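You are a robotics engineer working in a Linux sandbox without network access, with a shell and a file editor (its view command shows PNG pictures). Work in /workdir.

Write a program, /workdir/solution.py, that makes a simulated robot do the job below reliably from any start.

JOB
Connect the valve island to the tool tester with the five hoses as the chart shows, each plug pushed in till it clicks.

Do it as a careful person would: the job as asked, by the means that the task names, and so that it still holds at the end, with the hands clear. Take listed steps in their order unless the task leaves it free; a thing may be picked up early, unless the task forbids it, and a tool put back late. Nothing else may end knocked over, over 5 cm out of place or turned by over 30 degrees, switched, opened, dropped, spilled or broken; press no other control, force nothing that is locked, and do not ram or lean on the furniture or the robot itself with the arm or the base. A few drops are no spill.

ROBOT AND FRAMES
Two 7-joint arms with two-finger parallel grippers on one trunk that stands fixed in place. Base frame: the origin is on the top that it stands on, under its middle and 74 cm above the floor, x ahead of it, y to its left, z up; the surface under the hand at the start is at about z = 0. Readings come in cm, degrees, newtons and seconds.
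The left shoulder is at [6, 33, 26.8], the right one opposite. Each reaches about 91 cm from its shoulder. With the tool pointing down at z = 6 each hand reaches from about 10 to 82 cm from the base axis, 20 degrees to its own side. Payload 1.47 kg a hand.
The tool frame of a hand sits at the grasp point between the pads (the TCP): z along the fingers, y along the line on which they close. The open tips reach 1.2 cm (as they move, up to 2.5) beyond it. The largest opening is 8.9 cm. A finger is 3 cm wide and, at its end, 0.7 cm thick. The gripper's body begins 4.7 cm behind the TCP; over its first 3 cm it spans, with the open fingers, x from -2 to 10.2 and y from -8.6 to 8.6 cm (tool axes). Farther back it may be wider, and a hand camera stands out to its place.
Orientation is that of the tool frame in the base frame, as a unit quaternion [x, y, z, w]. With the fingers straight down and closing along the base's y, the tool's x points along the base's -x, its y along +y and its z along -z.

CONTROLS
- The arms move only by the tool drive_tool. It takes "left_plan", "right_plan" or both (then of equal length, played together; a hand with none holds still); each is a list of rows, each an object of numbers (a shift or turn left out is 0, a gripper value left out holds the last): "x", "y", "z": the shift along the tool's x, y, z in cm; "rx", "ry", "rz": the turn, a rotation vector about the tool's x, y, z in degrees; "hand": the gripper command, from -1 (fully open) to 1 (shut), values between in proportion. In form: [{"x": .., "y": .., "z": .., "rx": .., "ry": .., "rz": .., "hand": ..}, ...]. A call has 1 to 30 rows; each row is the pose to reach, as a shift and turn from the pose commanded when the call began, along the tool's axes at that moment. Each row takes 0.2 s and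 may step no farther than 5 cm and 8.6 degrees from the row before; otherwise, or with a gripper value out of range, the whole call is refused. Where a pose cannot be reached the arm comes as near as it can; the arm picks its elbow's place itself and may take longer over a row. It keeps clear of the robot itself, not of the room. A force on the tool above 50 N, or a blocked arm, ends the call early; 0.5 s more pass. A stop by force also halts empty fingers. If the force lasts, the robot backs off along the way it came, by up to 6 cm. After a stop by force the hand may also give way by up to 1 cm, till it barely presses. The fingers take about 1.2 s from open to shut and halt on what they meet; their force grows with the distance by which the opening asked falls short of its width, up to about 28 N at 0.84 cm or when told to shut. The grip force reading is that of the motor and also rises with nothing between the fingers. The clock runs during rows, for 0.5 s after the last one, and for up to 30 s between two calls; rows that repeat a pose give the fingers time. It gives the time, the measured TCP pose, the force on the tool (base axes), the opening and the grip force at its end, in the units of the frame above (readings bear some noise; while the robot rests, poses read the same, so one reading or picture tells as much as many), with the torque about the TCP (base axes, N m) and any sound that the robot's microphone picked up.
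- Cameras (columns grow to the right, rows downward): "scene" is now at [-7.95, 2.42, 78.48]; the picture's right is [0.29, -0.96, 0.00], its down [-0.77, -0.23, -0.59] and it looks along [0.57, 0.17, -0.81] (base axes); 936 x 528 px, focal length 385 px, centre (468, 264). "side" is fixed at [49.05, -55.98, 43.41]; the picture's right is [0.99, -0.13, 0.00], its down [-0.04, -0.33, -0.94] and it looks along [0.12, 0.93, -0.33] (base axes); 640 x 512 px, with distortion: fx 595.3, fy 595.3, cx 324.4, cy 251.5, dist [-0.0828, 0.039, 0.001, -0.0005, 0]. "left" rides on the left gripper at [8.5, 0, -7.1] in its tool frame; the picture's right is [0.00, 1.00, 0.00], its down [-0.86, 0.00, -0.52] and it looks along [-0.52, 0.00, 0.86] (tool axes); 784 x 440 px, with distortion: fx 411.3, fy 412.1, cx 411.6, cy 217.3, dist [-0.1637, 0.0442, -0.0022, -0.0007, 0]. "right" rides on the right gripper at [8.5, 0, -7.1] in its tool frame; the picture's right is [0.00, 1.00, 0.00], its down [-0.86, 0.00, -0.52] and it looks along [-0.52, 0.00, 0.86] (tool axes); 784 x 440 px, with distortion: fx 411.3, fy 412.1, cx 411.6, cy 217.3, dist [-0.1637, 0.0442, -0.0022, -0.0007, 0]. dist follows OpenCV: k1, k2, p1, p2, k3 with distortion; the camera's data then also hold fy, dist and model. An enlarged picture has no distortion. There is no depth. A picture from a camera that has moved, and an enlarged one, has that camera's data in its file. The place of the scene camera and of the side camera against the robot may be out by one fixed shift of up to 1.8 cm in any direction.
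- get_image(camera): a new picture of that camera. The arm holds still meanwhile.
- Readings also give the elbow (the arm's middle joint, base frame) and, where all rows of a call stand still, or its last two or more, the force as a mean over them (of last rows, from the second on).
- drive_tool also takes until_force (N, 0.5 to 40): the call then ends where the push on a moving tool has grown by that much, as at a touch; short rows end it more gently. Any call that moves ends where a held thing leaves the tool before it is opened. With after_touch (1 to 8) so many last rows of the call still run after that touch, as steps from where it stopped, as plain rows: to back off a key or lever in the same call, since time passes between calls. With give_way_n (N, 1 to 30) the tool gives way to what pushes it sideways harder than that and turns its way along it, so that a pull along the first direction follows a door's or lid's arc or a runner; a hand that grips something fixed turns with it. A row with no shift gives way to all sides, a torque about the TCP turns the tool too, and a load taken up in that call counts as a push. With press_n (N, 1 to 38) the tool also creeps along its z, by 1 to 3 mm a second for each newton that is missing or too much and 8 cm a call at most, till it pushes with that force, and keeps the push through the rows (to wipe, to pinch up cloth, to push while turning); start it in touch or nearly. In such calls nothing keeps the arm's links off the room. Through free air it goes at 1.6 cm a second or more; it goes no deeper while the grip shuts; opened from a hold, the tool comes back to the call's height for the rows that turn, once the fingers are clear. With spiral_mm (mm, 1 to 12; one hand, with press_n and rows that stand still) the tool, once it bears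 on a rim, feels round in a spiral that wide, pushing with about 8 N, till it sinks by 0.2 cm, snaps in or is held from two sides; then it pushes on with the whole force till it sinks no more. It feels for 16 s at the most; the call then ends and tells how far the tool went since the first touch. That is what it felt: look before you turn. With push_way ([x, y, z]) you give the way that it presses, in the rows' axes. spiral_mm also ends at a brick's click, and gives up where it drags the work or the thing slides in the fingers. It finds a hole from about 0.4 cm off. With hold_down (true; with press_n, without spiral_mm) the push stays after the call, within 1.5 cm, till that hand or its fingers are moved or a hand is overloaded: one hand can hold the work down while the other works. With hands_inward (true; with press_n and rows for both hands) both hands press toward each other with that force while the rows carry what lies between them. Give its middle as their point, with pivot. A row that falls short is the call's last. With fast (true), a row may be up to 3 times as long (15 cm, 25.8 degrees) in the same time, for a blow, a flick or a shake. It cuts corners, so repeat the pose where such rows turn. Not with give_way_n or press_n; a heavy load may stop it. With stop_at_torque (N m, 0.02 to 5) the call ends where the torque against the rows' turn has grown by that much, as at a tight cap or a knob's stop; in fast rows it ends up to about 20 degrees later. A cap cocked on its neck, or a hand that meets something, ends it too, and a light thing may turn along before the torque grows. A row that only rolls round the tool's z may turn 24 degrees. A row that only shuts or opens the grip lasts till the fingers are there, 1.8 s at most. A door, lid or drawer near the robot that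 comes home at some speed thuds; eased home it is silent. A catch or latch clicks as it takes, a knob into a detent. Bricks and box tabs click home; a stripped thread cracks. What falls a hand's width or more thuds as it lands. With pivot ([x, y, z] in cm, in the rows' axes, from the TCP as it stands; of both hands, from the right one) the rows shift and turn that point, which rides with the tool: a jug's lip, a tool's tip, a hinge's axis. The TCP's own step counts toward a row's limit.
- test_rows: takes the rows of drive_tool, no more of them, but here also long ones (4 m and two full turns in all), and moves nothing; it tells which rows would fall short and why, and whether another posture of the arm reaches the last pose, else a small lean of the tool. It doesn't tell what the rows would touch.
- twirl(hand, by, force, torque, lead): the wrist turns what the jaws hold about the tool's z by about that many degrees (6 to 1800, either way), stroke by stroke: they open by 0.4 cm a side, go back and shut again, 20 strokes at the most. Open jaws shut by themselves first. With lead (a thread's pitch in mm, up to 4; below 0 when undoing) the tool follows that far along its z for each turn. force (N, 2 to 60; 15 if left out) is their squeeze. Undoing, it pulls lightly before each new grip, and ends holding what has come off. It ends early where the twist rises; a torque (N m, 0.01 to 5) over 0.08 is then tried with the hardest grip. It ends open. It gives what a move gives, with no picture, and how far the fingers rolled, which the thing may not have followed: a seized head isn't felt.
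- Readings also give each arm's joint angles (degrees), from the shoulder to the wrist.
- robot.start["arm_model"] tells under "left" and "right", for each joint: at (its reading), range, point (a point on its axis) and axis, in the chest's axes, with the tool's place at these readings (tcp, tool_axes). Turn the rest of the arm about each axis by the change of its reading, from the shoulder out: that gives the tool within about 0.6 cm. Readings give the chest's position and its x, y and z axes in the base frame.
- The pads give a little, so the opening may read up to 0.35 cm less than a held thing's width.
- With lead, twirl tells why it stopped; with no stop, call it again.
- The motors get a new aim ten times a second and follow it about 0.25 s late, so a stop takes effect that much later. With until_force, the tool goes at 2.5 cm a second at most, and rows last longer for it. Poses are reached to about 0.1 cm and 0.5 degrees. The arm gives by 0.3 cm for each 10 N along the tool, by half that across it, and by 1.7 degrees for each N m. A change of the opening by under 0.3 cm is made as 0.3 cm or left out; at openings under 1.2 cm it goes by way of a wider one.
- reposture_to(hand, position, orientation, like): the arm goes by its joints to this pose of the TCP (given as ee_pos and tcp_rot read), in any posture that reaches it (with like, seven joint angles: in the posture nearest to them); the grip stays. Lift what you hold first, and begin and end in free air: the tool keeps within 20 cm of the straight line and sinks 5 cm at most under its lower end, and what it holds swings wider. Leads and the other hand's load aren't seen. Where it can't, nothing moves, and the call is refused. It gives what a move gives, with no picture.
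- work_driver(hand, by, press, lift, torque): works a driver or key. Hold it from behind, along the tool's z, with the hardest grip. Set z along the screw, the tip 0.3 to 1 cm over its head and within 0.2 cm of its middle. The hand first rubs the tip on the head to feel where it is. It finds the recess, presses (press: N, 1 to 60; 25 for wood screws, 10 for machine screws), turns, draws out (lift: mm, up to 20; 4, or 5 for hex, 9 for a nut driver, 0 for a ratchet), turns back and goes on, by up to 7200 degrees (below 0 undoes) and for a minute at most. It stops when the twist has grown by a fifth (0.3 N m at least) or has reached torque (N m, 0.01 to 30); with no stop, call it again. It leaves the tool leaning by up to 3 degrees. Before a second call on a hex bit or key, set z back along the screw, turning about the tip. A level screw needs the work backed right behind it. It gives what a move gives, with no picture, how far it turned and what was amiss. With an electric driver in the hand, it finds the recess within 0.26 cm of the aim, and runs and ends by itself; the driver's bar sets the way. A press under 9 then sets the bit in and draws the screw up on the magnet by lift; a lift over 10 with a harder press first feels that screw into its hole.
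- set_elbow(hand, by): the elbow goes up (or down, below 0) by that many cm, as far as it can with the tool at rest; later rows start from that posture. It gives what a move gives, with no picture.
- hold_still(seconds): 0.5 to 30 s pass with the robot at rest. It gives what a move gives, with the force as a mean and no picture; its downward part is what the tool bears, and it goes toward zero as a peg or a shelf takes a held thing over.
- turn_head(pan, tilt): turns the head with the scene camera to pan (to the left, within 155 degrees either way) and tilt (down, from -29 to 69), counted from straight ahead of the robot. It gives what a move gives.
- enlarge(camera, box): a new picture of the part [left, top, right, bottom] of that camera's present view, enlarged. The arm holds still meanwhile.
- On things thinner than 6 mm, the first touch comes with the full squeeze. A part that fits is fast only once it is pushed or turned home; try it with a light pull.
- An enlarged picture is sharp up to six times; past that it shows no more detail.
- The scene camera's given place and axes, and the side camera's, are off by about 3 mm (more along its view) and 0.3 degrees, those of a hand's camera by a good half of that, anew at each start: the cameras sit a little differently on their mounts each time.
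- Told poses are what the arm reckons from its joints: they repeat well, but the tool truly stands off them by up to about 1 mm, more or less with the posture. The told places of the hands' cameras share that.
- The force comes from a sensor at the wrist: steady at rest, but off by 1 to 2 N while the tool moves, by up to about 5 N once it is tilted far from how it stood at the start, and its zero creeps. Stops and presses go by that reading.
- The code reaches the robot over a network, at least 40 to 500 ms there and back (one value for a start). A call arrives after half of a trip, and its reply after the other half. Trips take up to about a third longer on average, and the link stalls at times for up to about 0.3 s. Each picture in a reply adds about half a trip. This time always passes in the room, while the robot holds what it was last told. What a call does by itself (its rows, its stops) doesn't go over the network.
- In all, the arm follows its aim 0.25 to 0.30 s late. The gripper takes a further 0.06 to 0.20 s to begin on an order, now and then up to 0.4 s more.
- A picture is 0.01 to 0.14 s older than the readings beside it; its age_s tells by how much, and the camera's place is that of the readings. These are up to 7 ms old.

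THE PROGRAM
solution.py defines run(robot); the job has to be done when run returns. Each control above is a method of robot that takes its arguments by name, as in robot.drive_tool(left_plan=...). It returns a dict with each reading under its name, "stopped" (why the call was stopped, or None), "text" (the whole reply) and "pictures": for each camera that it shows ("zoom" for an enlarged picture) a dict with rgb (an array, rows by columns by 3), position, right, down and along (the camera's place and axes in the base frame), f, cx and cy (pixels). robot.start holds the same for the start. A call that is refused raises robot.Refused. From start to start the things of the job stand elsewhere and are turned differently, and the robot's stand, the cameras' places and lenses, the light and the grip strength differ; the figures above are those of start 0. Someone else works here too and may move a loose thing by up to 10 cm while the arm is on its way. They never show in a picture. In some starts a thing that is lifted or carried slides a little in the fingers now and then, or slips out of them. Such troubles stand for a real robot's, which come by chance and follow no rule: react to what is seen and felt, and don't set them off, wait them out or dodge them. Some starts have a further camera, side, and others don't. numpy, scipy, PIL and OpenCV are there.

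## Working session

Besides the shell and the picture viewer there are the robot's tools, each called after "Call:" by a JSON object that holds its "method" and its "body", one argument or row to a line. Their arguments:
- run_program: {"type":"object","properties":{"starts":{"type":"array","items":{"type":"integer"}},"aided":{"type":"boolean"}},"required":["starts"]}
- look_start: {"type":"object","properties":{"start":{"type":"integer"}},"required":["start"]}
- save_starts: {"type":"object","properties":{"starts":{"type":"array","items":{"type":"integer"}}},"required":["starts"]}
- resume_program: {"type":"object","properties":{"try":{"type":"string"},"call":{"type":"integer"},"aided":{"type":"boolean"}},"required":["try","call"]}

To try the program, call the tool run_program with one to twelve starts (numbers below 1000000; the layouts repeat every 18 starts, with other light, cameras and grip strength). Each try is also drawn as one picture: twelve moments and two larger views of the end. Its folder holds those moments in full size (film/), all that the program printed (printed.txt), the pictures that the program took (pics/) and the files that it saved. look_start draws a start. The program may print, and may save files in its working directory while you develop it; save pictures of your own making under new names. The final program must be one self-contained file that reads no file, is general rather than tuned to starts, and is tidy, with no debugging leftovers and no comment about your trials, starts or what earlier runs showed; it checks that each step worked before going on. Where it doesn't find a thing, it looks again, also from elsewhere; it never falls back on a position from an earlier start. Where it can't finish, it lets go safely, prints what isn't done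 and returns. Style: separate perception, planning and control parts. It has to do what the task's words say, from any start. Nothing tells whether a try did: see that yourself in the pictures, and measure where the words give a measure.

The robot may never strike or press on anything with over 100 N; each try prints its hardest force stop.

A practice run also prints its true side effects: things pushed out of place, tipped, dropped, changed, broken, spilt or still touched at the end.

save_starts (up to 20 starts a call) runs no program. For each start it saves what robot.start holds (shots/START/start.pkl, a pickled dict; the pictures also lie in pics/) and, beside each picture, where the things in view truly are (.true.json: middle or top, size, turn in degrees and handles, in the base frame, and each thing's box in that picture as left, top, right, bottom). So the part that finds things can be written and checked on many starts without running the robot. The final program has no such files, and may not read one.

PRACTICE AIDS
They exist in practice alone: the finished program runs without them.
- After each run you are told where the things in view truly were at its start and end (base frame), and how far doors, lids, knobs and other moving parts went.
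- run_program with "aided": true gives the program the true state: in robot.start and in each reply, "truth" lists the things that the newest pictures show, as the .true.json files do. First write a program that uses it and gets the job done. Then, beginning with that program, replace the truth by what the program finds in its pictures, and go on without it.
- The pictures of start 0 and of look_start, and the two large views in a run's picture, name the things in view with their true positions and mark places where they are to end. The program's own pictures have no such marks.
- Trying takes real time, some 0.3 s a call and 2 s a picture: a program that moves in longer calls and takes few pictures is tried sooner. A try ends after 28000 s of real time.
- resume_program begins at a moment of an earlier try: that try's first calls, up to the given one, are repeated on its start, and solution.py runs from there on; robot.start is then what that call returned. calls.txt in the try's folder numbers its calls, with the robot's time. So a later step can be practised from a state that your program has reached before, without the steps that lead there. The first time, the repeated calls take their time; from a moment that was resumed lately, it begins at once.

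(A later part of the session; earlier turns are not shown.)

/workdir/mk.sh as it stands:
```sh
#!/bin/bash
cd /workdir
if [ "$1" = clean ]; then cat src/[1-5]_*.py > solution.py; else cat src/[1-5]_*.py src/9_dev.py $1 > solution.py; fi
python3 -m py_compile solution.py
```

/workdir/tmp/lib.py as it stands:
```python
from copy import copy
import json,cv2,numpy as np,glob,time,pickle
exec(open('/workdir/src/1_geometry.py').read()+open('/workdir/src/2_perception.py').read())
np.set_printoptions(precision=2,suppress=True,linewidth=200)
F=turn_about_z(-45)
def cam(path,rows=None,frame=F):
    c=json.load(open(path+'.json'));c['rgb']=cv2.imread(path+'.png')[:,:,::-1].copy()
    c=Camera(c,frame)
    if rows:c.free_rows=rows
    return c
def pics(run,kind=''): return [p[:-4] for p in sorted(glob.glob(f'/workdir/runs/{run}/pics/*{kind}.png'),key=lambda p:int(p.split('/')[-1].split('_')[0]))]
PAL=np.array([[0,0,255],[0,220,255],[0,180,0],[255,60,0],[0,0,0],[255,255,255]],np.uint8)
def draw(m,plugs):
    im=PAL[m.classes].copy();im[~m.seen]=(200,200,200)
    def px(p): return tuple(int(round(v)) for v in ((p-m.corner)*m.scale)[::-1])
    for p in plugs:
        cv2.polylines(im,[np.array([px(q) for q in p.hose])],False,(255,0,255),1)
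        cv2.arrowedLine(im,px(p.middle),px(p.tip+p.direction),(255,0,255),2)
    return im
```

Call:
{"method": "resume_program", "body": {
  "try": "036_start265143",
  "call": 840
}}

```text
start 265143: the program ran to its end; ended at 1249 s after 121 calls; force stops 0; side effects: none; picture: runs/049_start265143/film.png
truly, at the start (base frame, cm): blue hose middle [59.3, 29.1, 0.4]; blue hose plug middle [43.2, 12.8, 0.7], turned 135.0 degrees; blue hose plug middle [75.4, 45.2, 0.7], turned 135.0 degrees; green hose middle [52.8, 38.2, 0.5]; green hose plug middle [38.0, 21.0, 0.8], turned 166.0 degrees; green hose plug middle [69.6, 53.5, 0.7], turned 131.0 degrees; red hose middle [59.4, 16.5, 0.4]; red hose plug middle [43.0, 0.5, 0.7], turned 133.0 degrees; red hose plug middle [75.7, 32.5, 0.7], turned 135.0 degrees; yellow hose middle [41.9, 29.0, 0.5]; yellow hose plug middle [24.8, 13.8, 0.7], turned -51.0 degrees; yellow hose plug middle [57.3, 45.8, 0.8], turned -15.0 degrees; black hose middle [62.3, 23.5, 0.4]; black hose plug middle [47.2, 6.3, 0.7], turned 140.0 degrees; black hose plug middle [77.6, 40.4, 0.7], turned 139.0 degrees; air line chart middle [35.1, 58.2, 16.8], turned 41.0 degrees
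truly, at the end (base frame, cm): blue hose middle [53.3, 27.7, 2.5]; blue hose plug middle [36.2, 25.1, 4.2], turned -128.0 degrees; blue hose plug middle [55.0, 43.9, 4.2], turned 1.0 degrees; green hose middle [54.4, 27.2, 2.6]; green hose plug middle [38.8, 27.6, 4.2], turned -132.0 degrees; green hose plug middle [52.5, 41.3, 4.2], turned -71.0 degrees; red hose middle [58.2, 32.8, 2.2]; red hose plug middle [41.3, 30.2, 4.2], turned -122.0 degrees; red hose plug middle [60.1, 48.9, 4.2], turned -131.0 degrees; yellow hose middle [54.7, 30.7, 3.0]; yellow hose plug middle [46.2, 40.9, 0.7], turned 79.0 degrees; yellow hose plug middle [43.8, 32.7, 4.2], turned -136.0 degrees; black hose middle [59.5, 32.0, 2.5]; black hose plug middle [46.4, 35.2, 4.2], turned 50.0 degrees; black hose plug middle [57.6, 46.4, 4.2], turned 64.0 degrees
the yellow hose's free end can't be reached
```

```bash
cd /workdir; cat runs/049_start265143/log.txt | cut -c1-200 | head -150
```

```text
1 1102.0 travel<survey<handle_next p [22.61 46.31 41.49] h0 F [ 0.42 -0.42  0.  ] w 2.4 q [100, 44, -120, 95, 47, 101, -58]
2 get_image look<survey<handle_next<advance
   plugs yellow [([7.63, 56.43], 92, 105, 1.2)]
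   lanes {'yellow': 15.8}
## shift [13.63 37.26] -166.2569682453085
## take yellow [11.1  32.76] r26.7 h101  
3 1105.6 travel<look_again<g p [11.07 32.74 12.49] h101 F [ 0.   -0.28  0.2 ] w 2.4 q [149, 52, -115, 153, 51, 66, 51]
4 get_image look<look_again<g<take
   again [ 0.67 -0.16] dh -14.6
5 1106.9 follow<take<g p [11.79 32.6  10.02] h86 F [ 0.   -0.42  0.1 ] w 1.68 q [148, 47, -109, 154, 53, 59, 37]
6 1108.1 follow<touch_down<take p [11.67 32.55  4.11] h86 F [ 0.42 -0.14  0.3 ] w 1.68 q [138, 38, -93, 156, 60, 46, 34]
7 1110.4 nudge<touch_down<take p [11.8  32.65  2.53] h87 F [ 0.07 -0.21  0.5 ] w 1.68 q  stopped in row 9 (left hand): the force on the tool changed by as much as was asked; the commanded pose now lie
8 1111.2 nudge<touch_down<take p [11.77 32.62  2.61] h87 F [ 0.14 -0.14 -0.2 ] w 1.68 q 
9 1112.4 nudge<close_on<take p [11.77 32.62  2.6 ] h87 F [ 0.18 -0.06 -0.16] w 0.47 q 
10 1113.4 follow<shift<g p [11.7  32.59  8.06] h86 F [ 0.14 -0.28 -0.5 ] w 0.47 q [146, 43, -105, 155, 54, 54, 37]
11 1118.8 follow<shift<g p [25.42 69.86  7.54] h-80 F [ 0.21 -0.35 -0.4 ] w 0.47 q [27, 42, -33, 89, 26, 55, -138]
12 1121.2 nudge<lay_down<shift p [25.43 69.88  3.  ] h-79 F [ 0.14 -0.42  0.2 ] w 0.47 q 
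13 1122.4 nudge<grip<lay_down p [25.44 69.88  2.99] h-79 F [ 0.21 -0.51  0.08] w 1.68 q 
14 1123.4 nudge<lay_down<shift p [25.41 69.79  4.18] h-79 F [ 0.28 -0.14 -0.3 ] w 1.68 q 
15 1124.8 nudge<grip<lay_down p [25.46 69.88  4.18] h-79 F [ 0.52 -0.41 -0.16] w 4.15 q 
16 1126.2 follow<rise<survey p [25.36 69.8  14.02] h-80 F [ 0.28 -0.28 -0.7 ] w 2.35 q [28, 37, -36, 86, 23, 63, -137]
17 1128.6 travel<survey<handle_next p [22.68 46.29 41.53] h0 F [ 0.07 -0.35  0.3 ] w 2.35 q [100, 44, -120, 95, 47, 101, -58]
18 get_image look<survey<handle_next<advance
   plugs yellow [([18.72, 52.15], -143, 105, 1.2)]
   lanes {'yellow': 15.8}
## shift [-0.87 -0.63] 49.40846834505686
## take yellow [28.28 59.39] r14.7 h45  
19 1130.8 travel<look_again<g p [28.27 59.43 12.46] h45 F [ 0.28  0.28 -0.4 ] w 2.35 q [66, 59, -79, 96, 60, 77, -23]
20 get_image look<look_again<g<take
   again [ 0.1  -0.26] dh 5.9
21 1132.5 follow<take<g p [28.3  59.1  10.03] h51 F [ 0.28 -0.14 -0.1 ] w 1.68 q [66, 61, -77, 97, 62, 75, -18]
22 1133.8 follow<touch_down<take p [28.45 59.11  4.07] h51 F [ 0.28 -0.28 -0.4 ] w 1.68 q [65, 65, -72, 99, 67, 70, -20]
23 1136.2 nudge<touch_down<take p [28.39 59.16  2.5 ] h51 F [ 0.07 -0.49  1.  ] w 1.68 q  stopped in row 9 (left hand): the force on the tool changed by as much as was asked; the commanded pose now li
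24 1137.0 nudge<touch_down<take p [28.4  59.18  2.58] h51 F [ 0.35 -0.21  0.  ] w 1.68 q 
25 1138.3 nudge<close_on<take p [28.4  59.18  2.58] h51 F [ 0.36 -0.22  0.02] w 0.47 q 
26 1139.5 follow<shift<g p [28.41 59.07  8.07] h51 F [-0.14 -0.42 -0.3 ] w 0.47 q [66, 62, -75, 98, 63, 73, -18]
27 1141.5 follow<shift<g p [27.56 58.48  7.47] h101 F [-0.21  0.07 -0.5 ] w 0.47 q [69, 66, -79, 101, 67, 75, 28]
28 1143.9 nudge<lay_down<shift p [27.54 58.51  3.07] h101 F [ 0.21 -0.07 -0.2 ] w 0.47 q 
29 1145.1 nudge<grip<lay_down p [27.55 58.51  3.06] h100 F [ 0.28 -0.05 -0.1 ] w 1.68 q 
30 1146.1 nudge<lay_down<shift p [27.52 58.48  4.23] h100 F [ 0.07 -0.21 -0.4 ] w 1.68 q 
31 1147.5 nudge<grip<lay_down p [27.53 58.48  4.22] h100 F [ 0.52 -0.18 -0.42] w 4.15 q 
32 1148.9 follow<rise<survey p [27.5  58.53 14.01] h100 F [ 0.28 -0.14 -0.1 ] w 2.35 q [70, 62, -85, 98, 63, 81, 30]
33 1151.5 travel<survey<handle_next p [22.66 46.3  41.5 ] h-0 F [ 0.14 -0.42 -0.3 ] w 2.35 q [101, 44, -120, 95, 47, 100, -58]
34 get_image look<survey<handle_next<advance
   plugs yellow [([18.3, 51.2], -152, 105, 1.6)]
   lanes {'yellow': 15.8}
## shift [0.23 0.81] 48.98390948280468
## take yellow [27.28 56.4 ] r13.1 h44  
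35 1153.5 travel<look_again<g p [27.24 56.45 12.47] h44 F [ 0.07 -0.21  0.1 ] w 2.35 q [73, 60, -82, 102, 61, 77, -25]
36 get_image look<look_again<g<take
   again [ 0.01 -0.16] dh 7.4
37 1155.2 follow<take<g p [27.31 56.2   9.97] h51 F [0.21 0.21 0.1 ] w 1.68 q [73, 61, -81, 104, 64, 75, -18]
38 1156.4 follow<touch_down<take p [27.27 56.24  4.19] h51 F [-0.07 -0.35  0.5 ] w 1.68 q [71, 65, -75, 105, 69, 70, -20]
39 1158.9 nudge<touch_down<take p [27.29 56.21  2.5 ] h51 F [ 0.07 -0.49  0.2 ] w 1.68 q  stopped in row 9 (left hand): the force on the tool changed by as much as was asked; the commanded pose now li
40 1159.7 nudge<touch_down<take p [27.29 56.21  2.58] h51 F [ 0.21 -0.35 -0.3 ] w 1.68 q 
41 1161.1 nudge<close_on<take p [27.28 56.21  2.58] h51 F [ 0.16 -0.23 -0.09] w 0.47 q 
42 1162.1 follow<shift<g p [27.27 56.3   7.99] h51 F [ 0.21 -0.07 -0.7 ] w 0.47 q [72, 62, -78, 104, 65, 73, -19]
43 1164.1 follow<shift<g p [27.53 57.02  7.58] h100 F [ 0.28 -0.28 -0.5 ] w 0.47 q [72, 67, -80, 103, 69, 76, 28]
44 1166.5 nudge<lay_down<shift p [27.53 56.99  2.88] h100 F [ 0.28 -0.14 -0.4 ] w 0.47 q 
45 1167.7 nudge<grip<lay_down p [27.51 56.96  3.  ] h100 F [ 0.3  -0.27 -0.3 ] w 1.68 q 
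46 1168.7 nudge<lay_down<shift p [27.54 57.01  4.14] h100 F [ 0.21 -0.21 -0.4 ] w 1.68 q 
47 1170.0 nudge<grip<lay_down p [27.56 57.01  4.12] h100 F [ 0.45 -0.13 -0.42] w 4.15 q 
48 1171.3 follow<rise<survey p [27.52 57.02 14.05] h100 F [ 0.35 -0.35 -0.7 ] w 2.35 q [73, 63, -87, 100, 64, 82, 30]
49 1174.0 travel<survey<handle_next p [22.61 46.33 41.54] h-0 F [ 0.35 -0.07 -0.3 ] w 2.35 q [100, 44, -120, 95, 47, 101, -59]
50 get_image look<survey<handle_next<advance
   plugs yellow [([33.0, 48.01], -91, 103, 0.0)]
   lanes {'yellow': 15.8}
   port 3 [ 6.8  54.1   4.25]
## take yellow [33.01 48.86] r3.5 h89  
51 1177.0 travel<look_again<g p [33.01 50.52 12.57] h89 F [ 0.35 -0.21 -0.7 ] w 2.35 q [71, 65, -83, 91, 68, 90, 26]
52 get_image look<look_again<g<take
   plugs yellow [([32.83, 47.74], -91, 17, 0.0)]
   again [-0.17 -0.27] dh 0.0
53 1178.3 follow<take<g p [32.89 49.91 10.16] h89 F [ 0.35 -0.49 -1.3 ] w 2.35 q [72, 66, -81, 93, 70, 88, 26]
54 1179.5 follow<touch_down<take p [32.85 49.14  4.19] h89 F [ 0.07 -0.49 -1.1 ] w 2.35 q [73, 69, -76, 96, 73, 82, 25]
55 1181.9 nudge<touch_down<take p [32.86 48.91  2.66] h89 F [ 0.14 -0.85 -0.2 ] w 2.35 q  stopped in row 9 (left hand): the force on the tool changed by as much as was asked; the commanded pose now li
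56 1182.7 nudge<touch_down<take p [32.82 48.88  2.74] h89 F [ 0.28 -0.57 -1.1 ] w 2.35 q 
57 1184.1 nudge<close_on<take p [32.87 48.89  2.88] h89 F [ 0.03 -0.82  0.02] w 1.45 q 
58 1185.3 follow<connect<g p [32.84 48.82  9.89] h89 F [ 0.14 -0.57 -0.9 ] w 1.45 q [74, 65, -81, 95, 69, 86, 27]
59 1188.2 travel<connect<g p [14.59 54.11 10.  ] h0 F [ 0.35 -0.07 -0.5 ] w 1.45 q [86, 58, -89, 125, 55, 73, -76]
   tip [-3.45 -0.    2.7 ]
60 enlarge zoom<see_slide<g<insert
   held tip -3.7000000000000384
61 1189.5 follow<insert<connect p [11.65 54.06  6.29] h-0 F [ 0.42 -0.14 -0.3 ] w 1.45 q [86, 58, -85, 131, 58, 67, -80]
62 1190.3 follow<insert<connect p [11.13 54.14  6.36] h0 F [ 0.64  0.07 -0.4 ] w 1.45 q [86, 58, -85, 132, 59, 67, -81]
63 1191.5 nudge<push_home<g p [10.52 54.11  6.35] h0 F [ 0.28  0.14 -0.8 ] w 1.45 q 
64 1192.5 nudge<push_home<g p [10.29 54.16  6.38] h0 F [ 0.   -0.42 -0.8 ] w 1.45 q 
65 1193.5 nudge<push_home<g p [10.13 54.11  6.38] h0 F [ 3.96 -0.85 -0.9 ] w 1.45 q 
66 1194.5 nudge<push_home<g p [10.01 54.1   6.38] h-0 F [ 6.93 -1.27  0.5 ] w 1.45 q 
67 1195.5 nudge<push_home<g p [ 9.7  54.08  6.4 ] h-0 F [ 7.5  -0.28 -0.2 ] w 1.45 q 
68 1196.5 nudge<push_home<g p [ 9.64 54.09  6.41] h-0 F [10.25 -1.2  -0.9 ] w 1.45 q 
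69 1197.5 nudge<push_home<g p [ 9.56 54.07  6.42] h-0 F [13.93 -0.35 -0.2 ] w 1.45 q 
70 1198.5 nudge<push_home<g p [ 9.48 54.07  6.44] h-0 F [17.54 -0.57  1.2 ] w 1.45 q 
71 1199.5 nudge<push_home<g p [ 9.09 54.06  6.38] h-0 F [15.98 -0.71  1.  ] w 1.45 q  heard: snap
72 1200.5 nudge<unload<push_home p [ 9.11 54.09  6.35] h0 F [ 3.25 -1.27  0.4 ] w 1.45 q 
73 1201.4 nudge<unload<push_home p [ 9.11 54.07  6.35] h0 F [ 2.26  1.41 -1.7 ] w 1.45 q 
74 1202.2 nudge<holds_fast<push_home p [ 9.14 54.1   6.36] h0 F [-4.88  2.33 -0.4 ] w 1.45 q 
75 1203.0 nudge<holds_fast<push_home p [ 9.14 54.09  6.37] h0 F [-1.63  0.92  0.  ] w 1.45 q 
   pushed True 1.01 [-1.26 -0.02  0.04]
76 1204.2 nudge<grip<connect p [ 9.21 54.06  6.34] h0 F [-0.23  0.28 -0.34] w 2.33 q 
   aim [-0.17 -0.01 -0.1 ]
77 1205.6 follow<rise<inspect p [ 9.14 54.03 18.  ] h0 F [ 0.35 -0.07 -0.4 ] w 2.33 q [93, 55, -105, 129, 46, 80, -80]
78 1206.8 travel<inspect<g p [ 7.67 50.5  19.91] h0 F [ 0.   -0.14 -0.3 ] w 2.33 q [116, 40, -119, 137, 32, 71, -68]
79 enlarge zoom<inspect<g<settle
## gaps [0.0, 0.0, -0.05, 0.0, 0.0]
80 1207.9 follow<rise<inspect p [ 7.69 50.49 19.93] h0 F [ 0.45  0.01 -0.36] w 2.33 q [116, 40, -119, 137, 32, 71, -68]
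81 1210.0 travel<inspect<g p [ 7.74 73.5  19.85] h0 F [ 0.21 -0.21 -0.3 ] w 2.33 q [49, 53, -87, 99, 49, 82, -91]
82 enlarge zoom<inspect<g<settle
83 1211.5 travel<inspect<g p [ 4.92 68.56 20.39] h0 F [0.28 0.   0.  ] w 2.33 q [61, 53, -100, 116, 57, 83, -100]
84 enlarge zoom<inspect<g<settle
## gaps [-0.03, 0.03, 0.07, -0.03]
85 1213.5 travel<survey<handle_next p [22.7  46.32 41.52] h0 F [ 0.07 -0.35 -0.3 ] w 2.33 q [100, 44, -120, 95, 47, 101, -58]
86 get_image look<survey<handle_next<advance
   plugs yellow [([21.23, 56.91], -133, 57, 0.0)]
   lanes {'yellow': 15.8}
   SETBACK the yellow hose's free end can't be reached
87 1214.9 nudge<grip<let_go p [22.68 46.35 41.49] h0 F [ 0.2  -0.25 -0.25] w 2.33 q 
88 1216.1 travel<survey<handle_next p [20.64 53.39 38.53] h0 F [ 0.57 -0.28  0.1 ] w 2.33 q [88, 44, -116, 97, 50, 99, -68]
89 get_image look<survey<handle_next<advance
   plugs yellow []
   lanes {'yellow': 15.8}
   SETBACK the yellow hose's free end can't be reached
90 1217.5 nudge<grip<let_go p [20.66 53.34 38.54] h0 F [ 0.32 -0.46 -0.28] w 2.33 q 
91 1218.9 travel<survey<handle_next p [23.63 37.29 41.57] h-0 F [ 0.28 -0.42  0.  ] w 2.33 q [121, 41, -124, 100, 41, 96, -45]
92 get_image look<survey<handle_next<advance
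   plugs yellow []
   lanes {'yellow': 15.8}
   SETBACK the yellow hose's free end can't be reached
93 1220.3 nudge<grip<let_go p [23.65 37.29 41.55] h-0 F [ 0.28 -0.4  -0.06] w 2.33 q 
94 1222.2 travel<survey<handle_next p [21.64 60.29 43.55] h0 F [ 0.   -0.42 -0.1 ] w 2.33 q [64, 38, -102, 74, 50, 105, -66]
95 get_image look<survey<handle_next<advance
   plugs yellow []
   lanes {'yellow': 15.8}
   SETBACK the yellow hose's free end can't be reached
96 1223.6 nudge<grip<let_go p [21.67 60.29 43.54] h0 F [ 0.12 -0.35 -0.29] w 2.33 q 
97 1225.8 travel<survey<handle_next p [24.59 30.33 37.52] h0 F [ 0.35 -0.21  0.1 ] w 2.33 q [134, 44, -123, 108, 42, 90, -37]
98 get_image look<survey<handle_next<advance
   plugs yellow [([23.43, 63.52], -85, 1, 0.0)]
   lanes {'yellow': 15.8}
   SETBACK the yellow hose's free end can't be reached
99 1227.2 nudge<grip<let_go p [24.62 30.33 37.52] h0 F [ 0.33 -0.27  0.02] w 2.33 q 
100 1228.7 travel<survey<handle_next p [22.71 46.36 41.54] h-0 F [ 0.28 -0.28 -0.2 ] w 2.33 q [100, 44, -120, 95, 47, 101, -58]
101 get_image look<survey<handle_next<advance
   plugs yellow []
   lanes {'yellow': 15.8}
   SETBACK the yellow hose's free end can't be reached
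102 1230.1 nudge<grip<let_go p [22.71 46.32 41.53] h-0 F [ 0.28 -0.37 -0.21] w 2.33 q 
103 1231.1 travel<survey<handle_next p [20.63 53.36 38.49] h0 F [-0.49 -0.49 -0.5 ] w 2.33 q [88, 44, -115, 97, 50, 99, -68]
104 get_image look<survey<handle_next<advance
   plugs yellow []
```

View /workdir/runs/049_start265143/film.png

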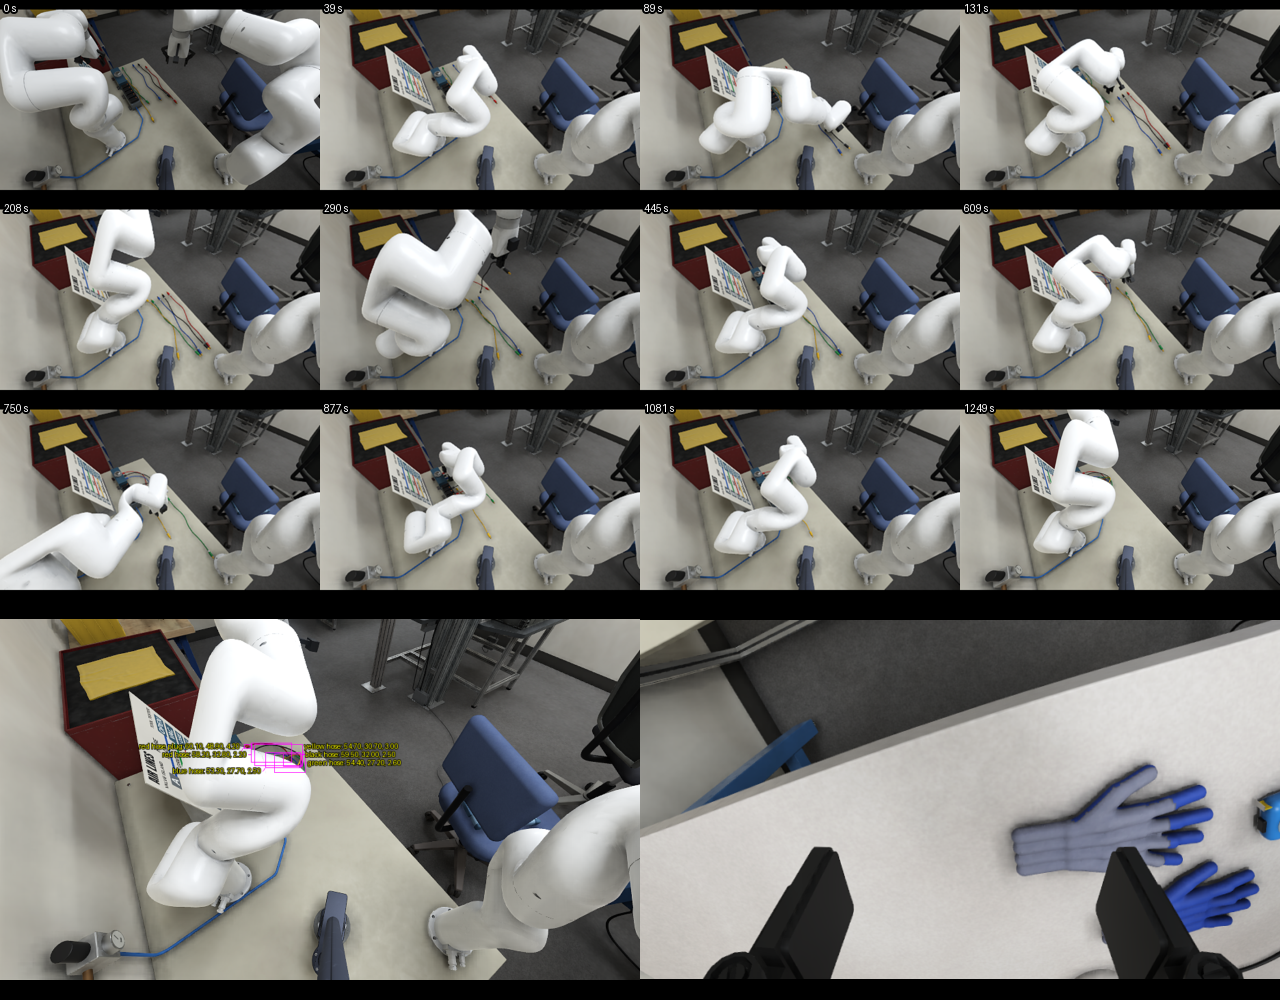

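```bash
cd /workdir; wc -l runs/036_start265143/calls.txt; ls runs/036_start265143/pics | grep png | sort -n | awk 'NR>1' | tr '\n' ' ' | cut -c1-3000 | tr ' ' '\n' | sort -n | tail -110 | tr '\n' ' '; echo; cat runs/036_start265143/pics/860_left.json | cut -c1-600; grep -n "enlarge" runs/036_start265143/calls.txt | tail -12; ls runs/036_start265143/
```

```text
1316 runs/036_start265143/calls.txt
866_left.png 868_left.png 872_left.png 874_left.png 889_left.png 891_left.png 895_left.png 897_left.png 901_left.png 903_left.png 917_left.png 919_left.png 923_left.png 925_left.png 930_left.png 932_left.png 946_left.png 948_left.png 952_left.png 954_left.png 958_left.png 960_left.png 975_left.png 977_left.png 981_left.png 983_left.png 987_left.png 989_left.png 1003_left.png 1005_left.png 1009_left.png 1011_left.png 1015_left.png 1017_left.png 1032_left.png 1034_left.png 1038_left.png 1040_left.png 1044_left.png 1046_left.png 1060_left.png 1062_left.png 1066_left.png 1069_left.png 1073_left.png 1075_left.png 1089_left.png 1091_left.png 1095_left.png 1097_left.png 1101_left.png 1103_left.png 1117_left.png 1119_left.png 1124_left.png 1126_left.png 1130_left.png 1132_left.png 1146_left.png 1148_left.png 1152_left.png 1154_left.png 1158_left.png 1160_left.png 1174_left.png 1177_left.png 1181_left.png 1183_left.png 1187_left.png 1189_left.png 1203_left.png 1205_left.png 1209_left.png 1211_left.png 1215_left.png 1217_left.png 1231_left.png 1234_left.png 1238_left.png 1240_left.png 1244_left.png 1246_left.png 1260_left.png 1262_left.png 1266_left.png 1268_left.png 1272_left.png 1274_left.png 1288_left.png 1290_left.png 1295_left.png 1297_left.png 1301_left.png 1303_left.png 1317_left.png 1319_left.png 1323_left.png 1325_left.png 1329_left.png 1331_left.png 1345_left.png 1347_left.png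 1351_left.png 1353_left.png 1357_left.png 1360_left.png 1374_left.png 1376_left.png 1380_left.png 1382_left.png 
{"position": [53.88, 11.59, 49.96], "right": [-0.7083, -0.7059, -0.0008], "down": [-0.6606, 0.6625, 0.3531], "along": [-0.2488, 0.2507, -0.9356], "f": 411.3, "cx": 411.6, "cy": 217.3, "fy": 412.1, "dist": [-0.1637, 0.0442, -0.0022, -0.0007, 0], "model": "radial", "age_s": 0.027}
20:20 26.2 s enlarge
22:22 28.1 s enlarge
163:163 224.6 s enlarge
263:263 355.6 s enlarge
295:295 391.5 s enlarge
326:326 427.6 s enlarge
357:357 462.7 s enlarge
386:386 495.1 s enlarge
610:610 794.1 s enlarge
665:665 876.1 s enlarge
695:695 910.7 s enlarge
758:758 993.2 s enlarge
calls.txt
film
film.png
pics
printed.txt
solution.py
```

```bash
cd /workdir; cat tmp/pp.py; python3 tmp/pp.py 036_start265143 3 520 780 892; cat runs/036_start265143/printed.txt
```

```text
# pp.py run cols width from to [from to ...]: sheet of all pictures in those ranges
import sys
exec(open('/workdir/tmp/lib.py').read())
sys.path.insert(0,'/workdir/tmp');from sheet import sheet
r=sys.argv[1];k=list(map(int,sys.argv[4:]));n=lambda p:int(p.split('/')[-1].split('_')[0])
fs=[p for p in pics(r) if any(a<=n(p)<=b for a,b in zip(k[::2],k[1::2]))]
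sheet([cv2.resize(cv2.imread(f+'.png'),(784,440)) for f in fs],'/workdir/tmp/s.jpg',int(sys.argv[2]),int(sys.argv[3]),labels=[f.split('/')[-1] for f in fs])
Not done (it took too many steps). Hoses not connected at both ends: yellow.
```

View /workdir/tmp/s.jpg

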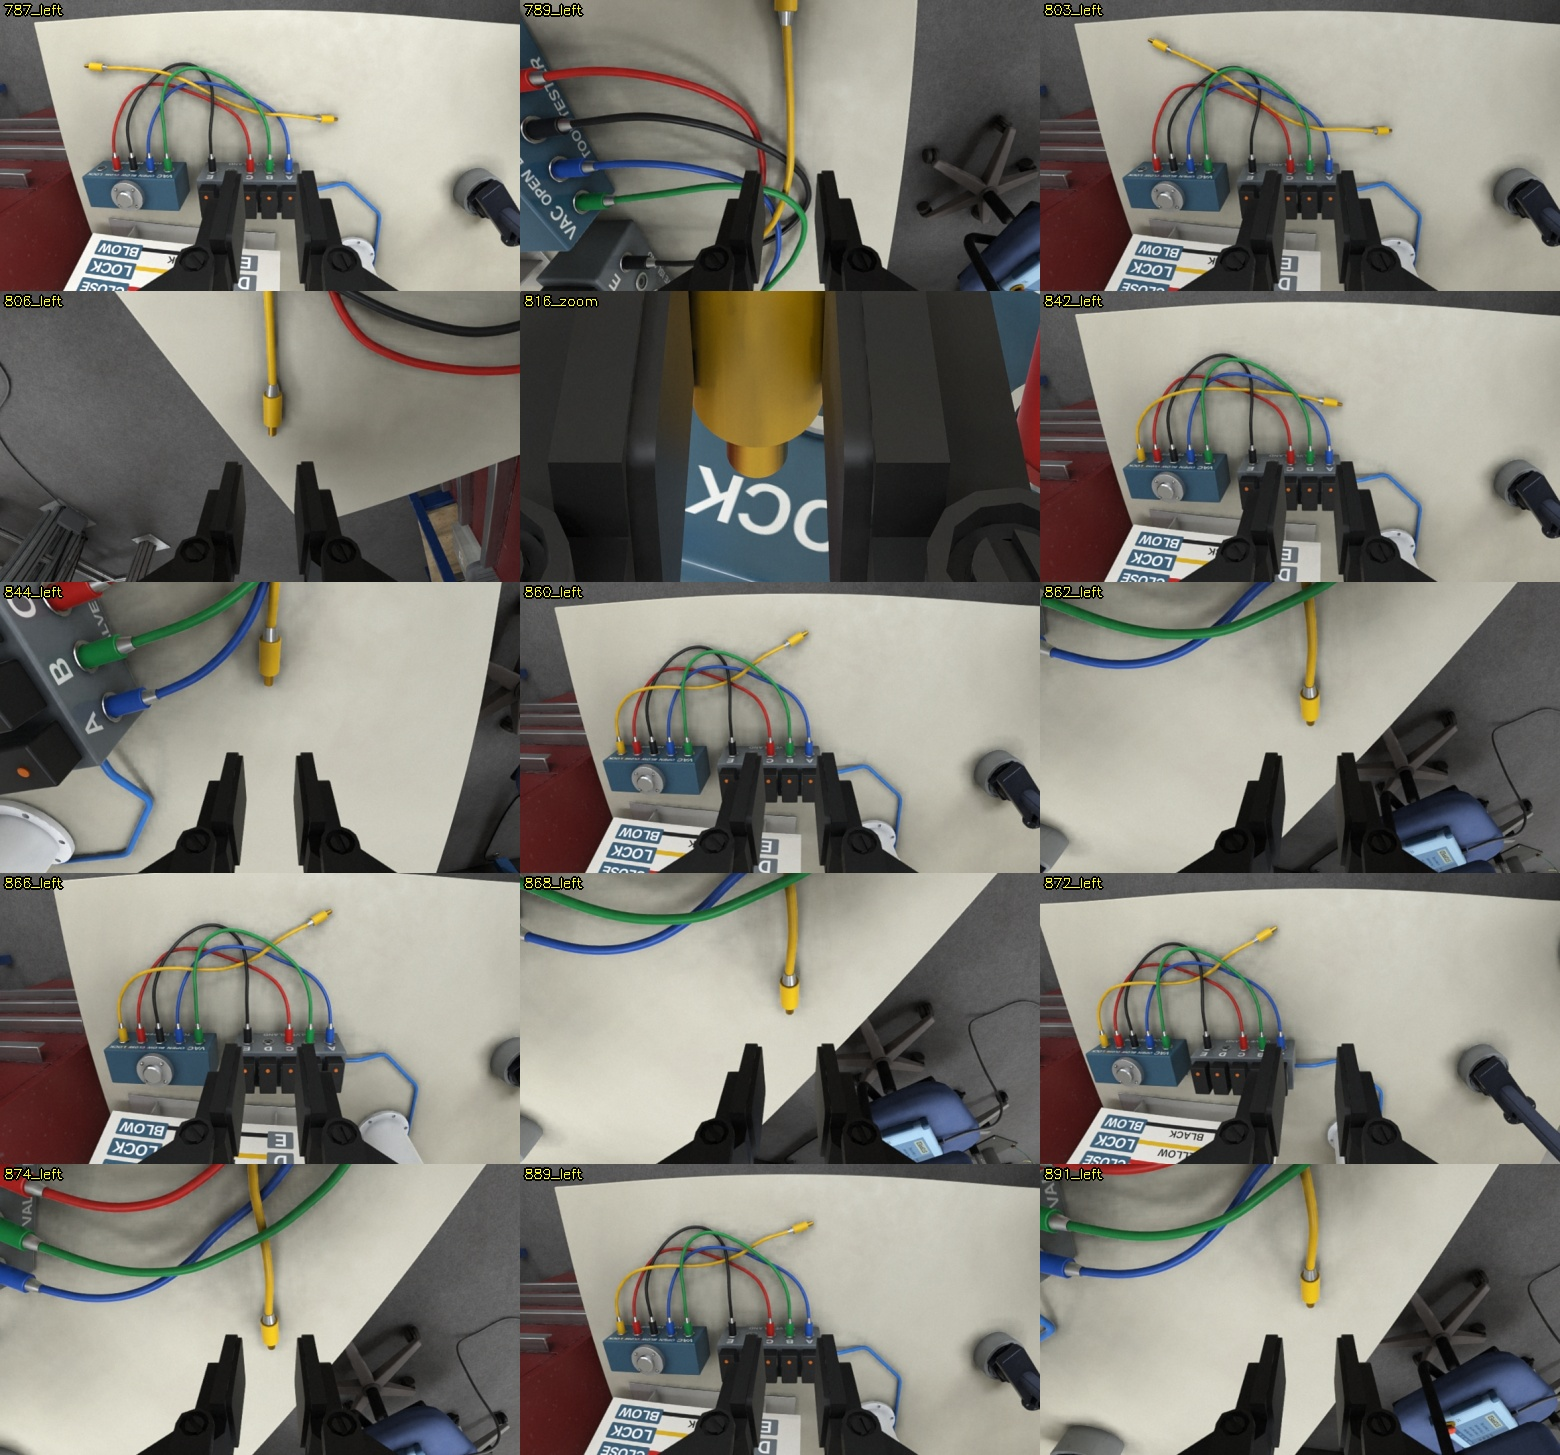

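```bash
cd /workdir; python3 tmp/pp.py 049_start265143 3 520 0 1000; ls runs/049_start265143/pics | grep png | sort -n | head -20 | tr '\n' ' '
```

```text
902_left.png 904_left.png 918_left.png 920_left.png 935_left.png 937_left.png 951_left.png 953_left.png 961_zoom.png 981_zoom.png 984_zoom.png 986_zoom.png 988_left.png 991_left.png 994_left.png 997_left.png 1000_left.png 1003_left.png 1006_left.png 1009_left.png 
```

View /workdir/tmp/s.jpg

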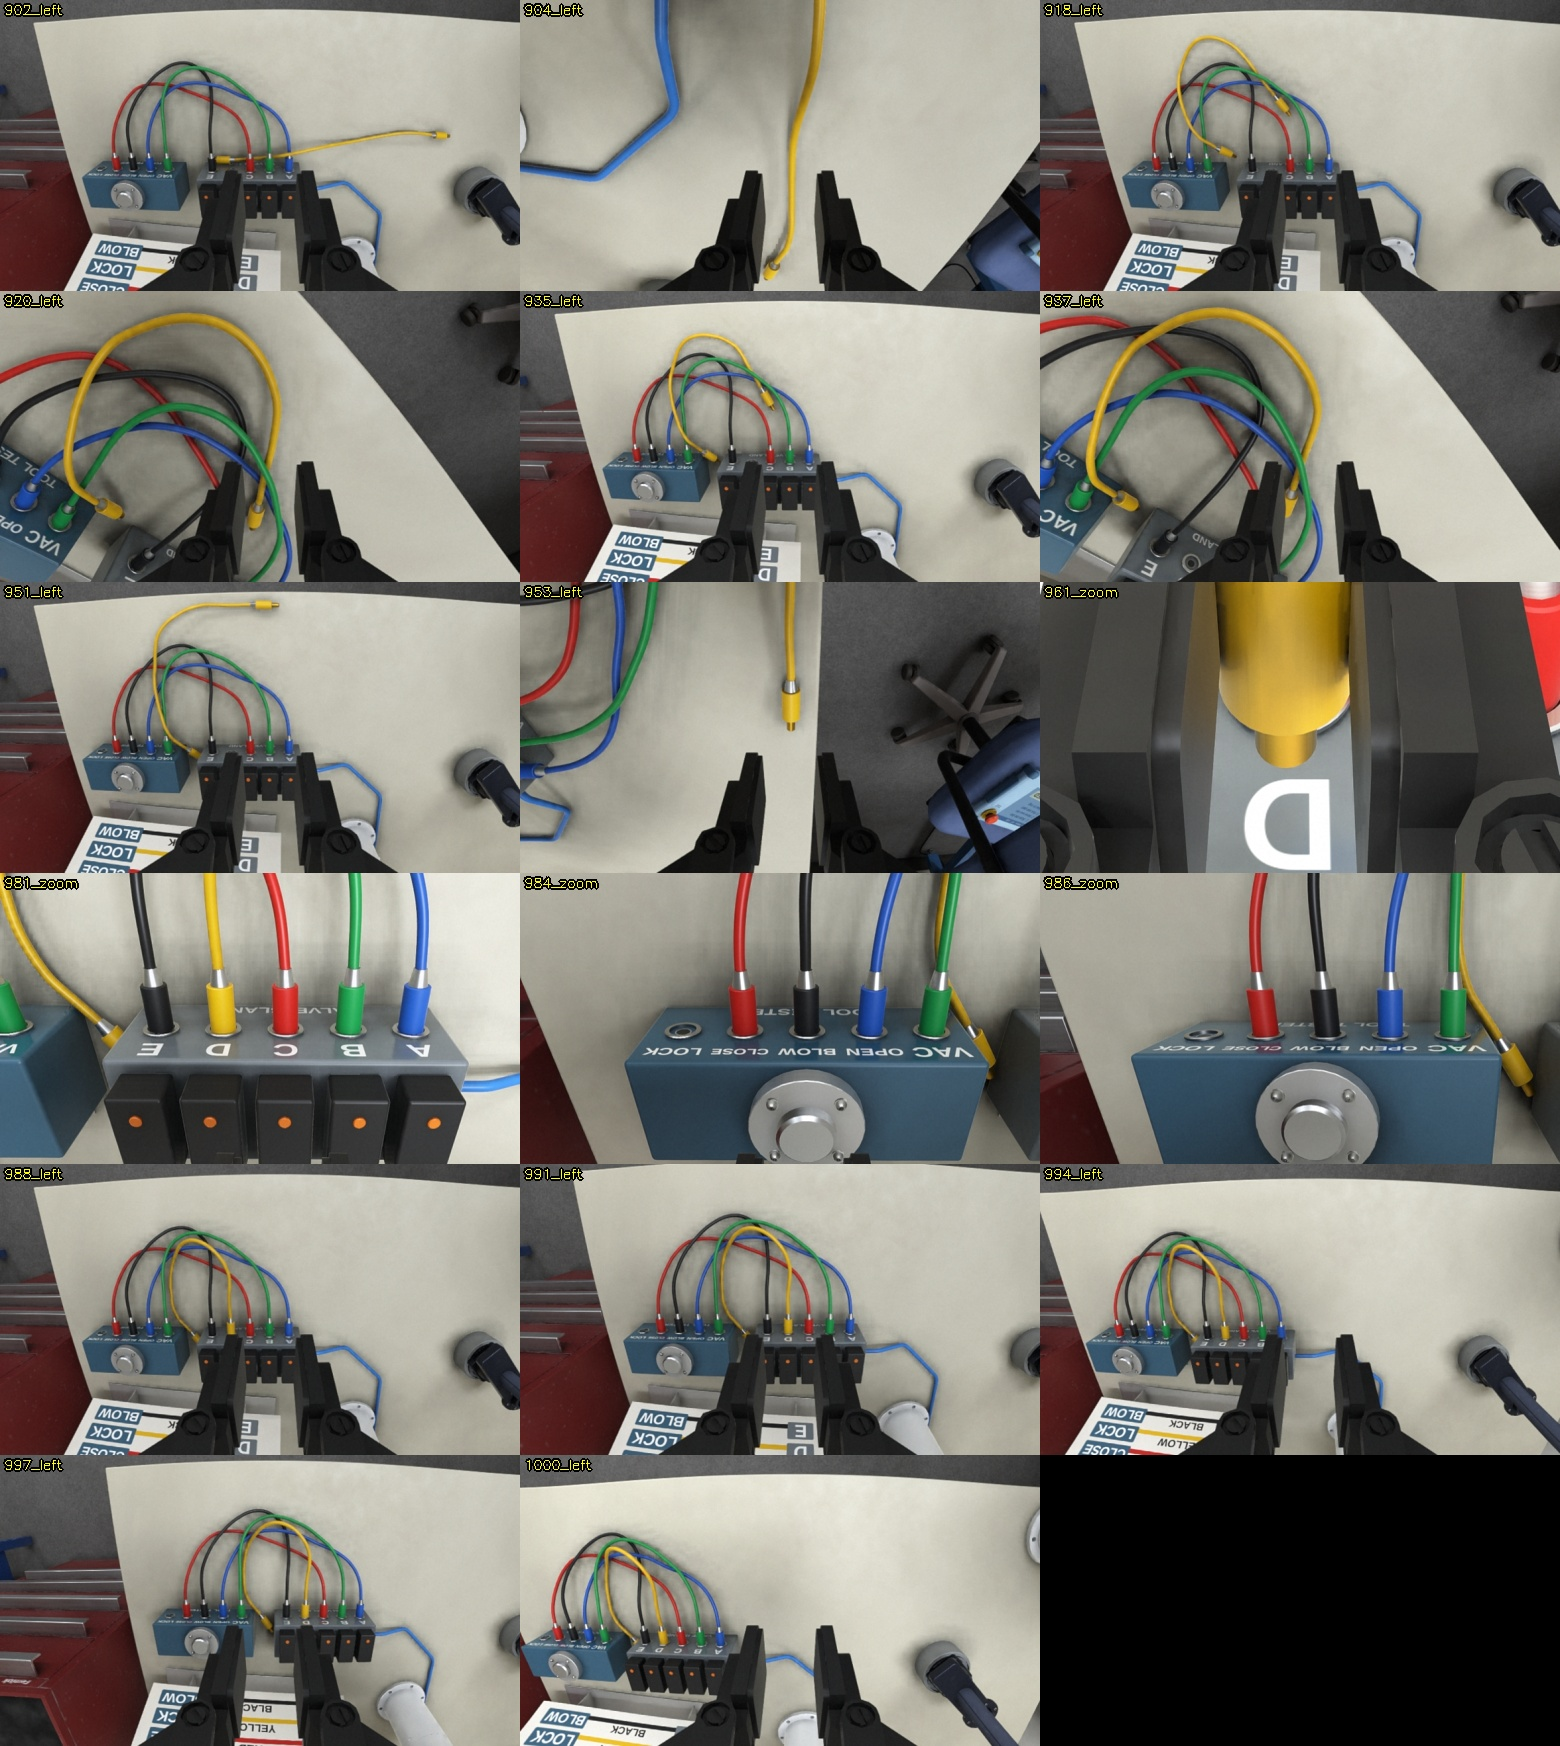

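```bash
cd /workdir; ./mk.sh; python3 -c "
import random
random.seed(50)
print([random.randrange(1000,55000)*18+l for l in (3,15,13,2,3,15,13,2,7,16,9,5)])"
```

```text
[604911, 331989, 447511, 769916, 304041, 834963, 576175, 922664, 407347, 118492, 653229, 392387]
```

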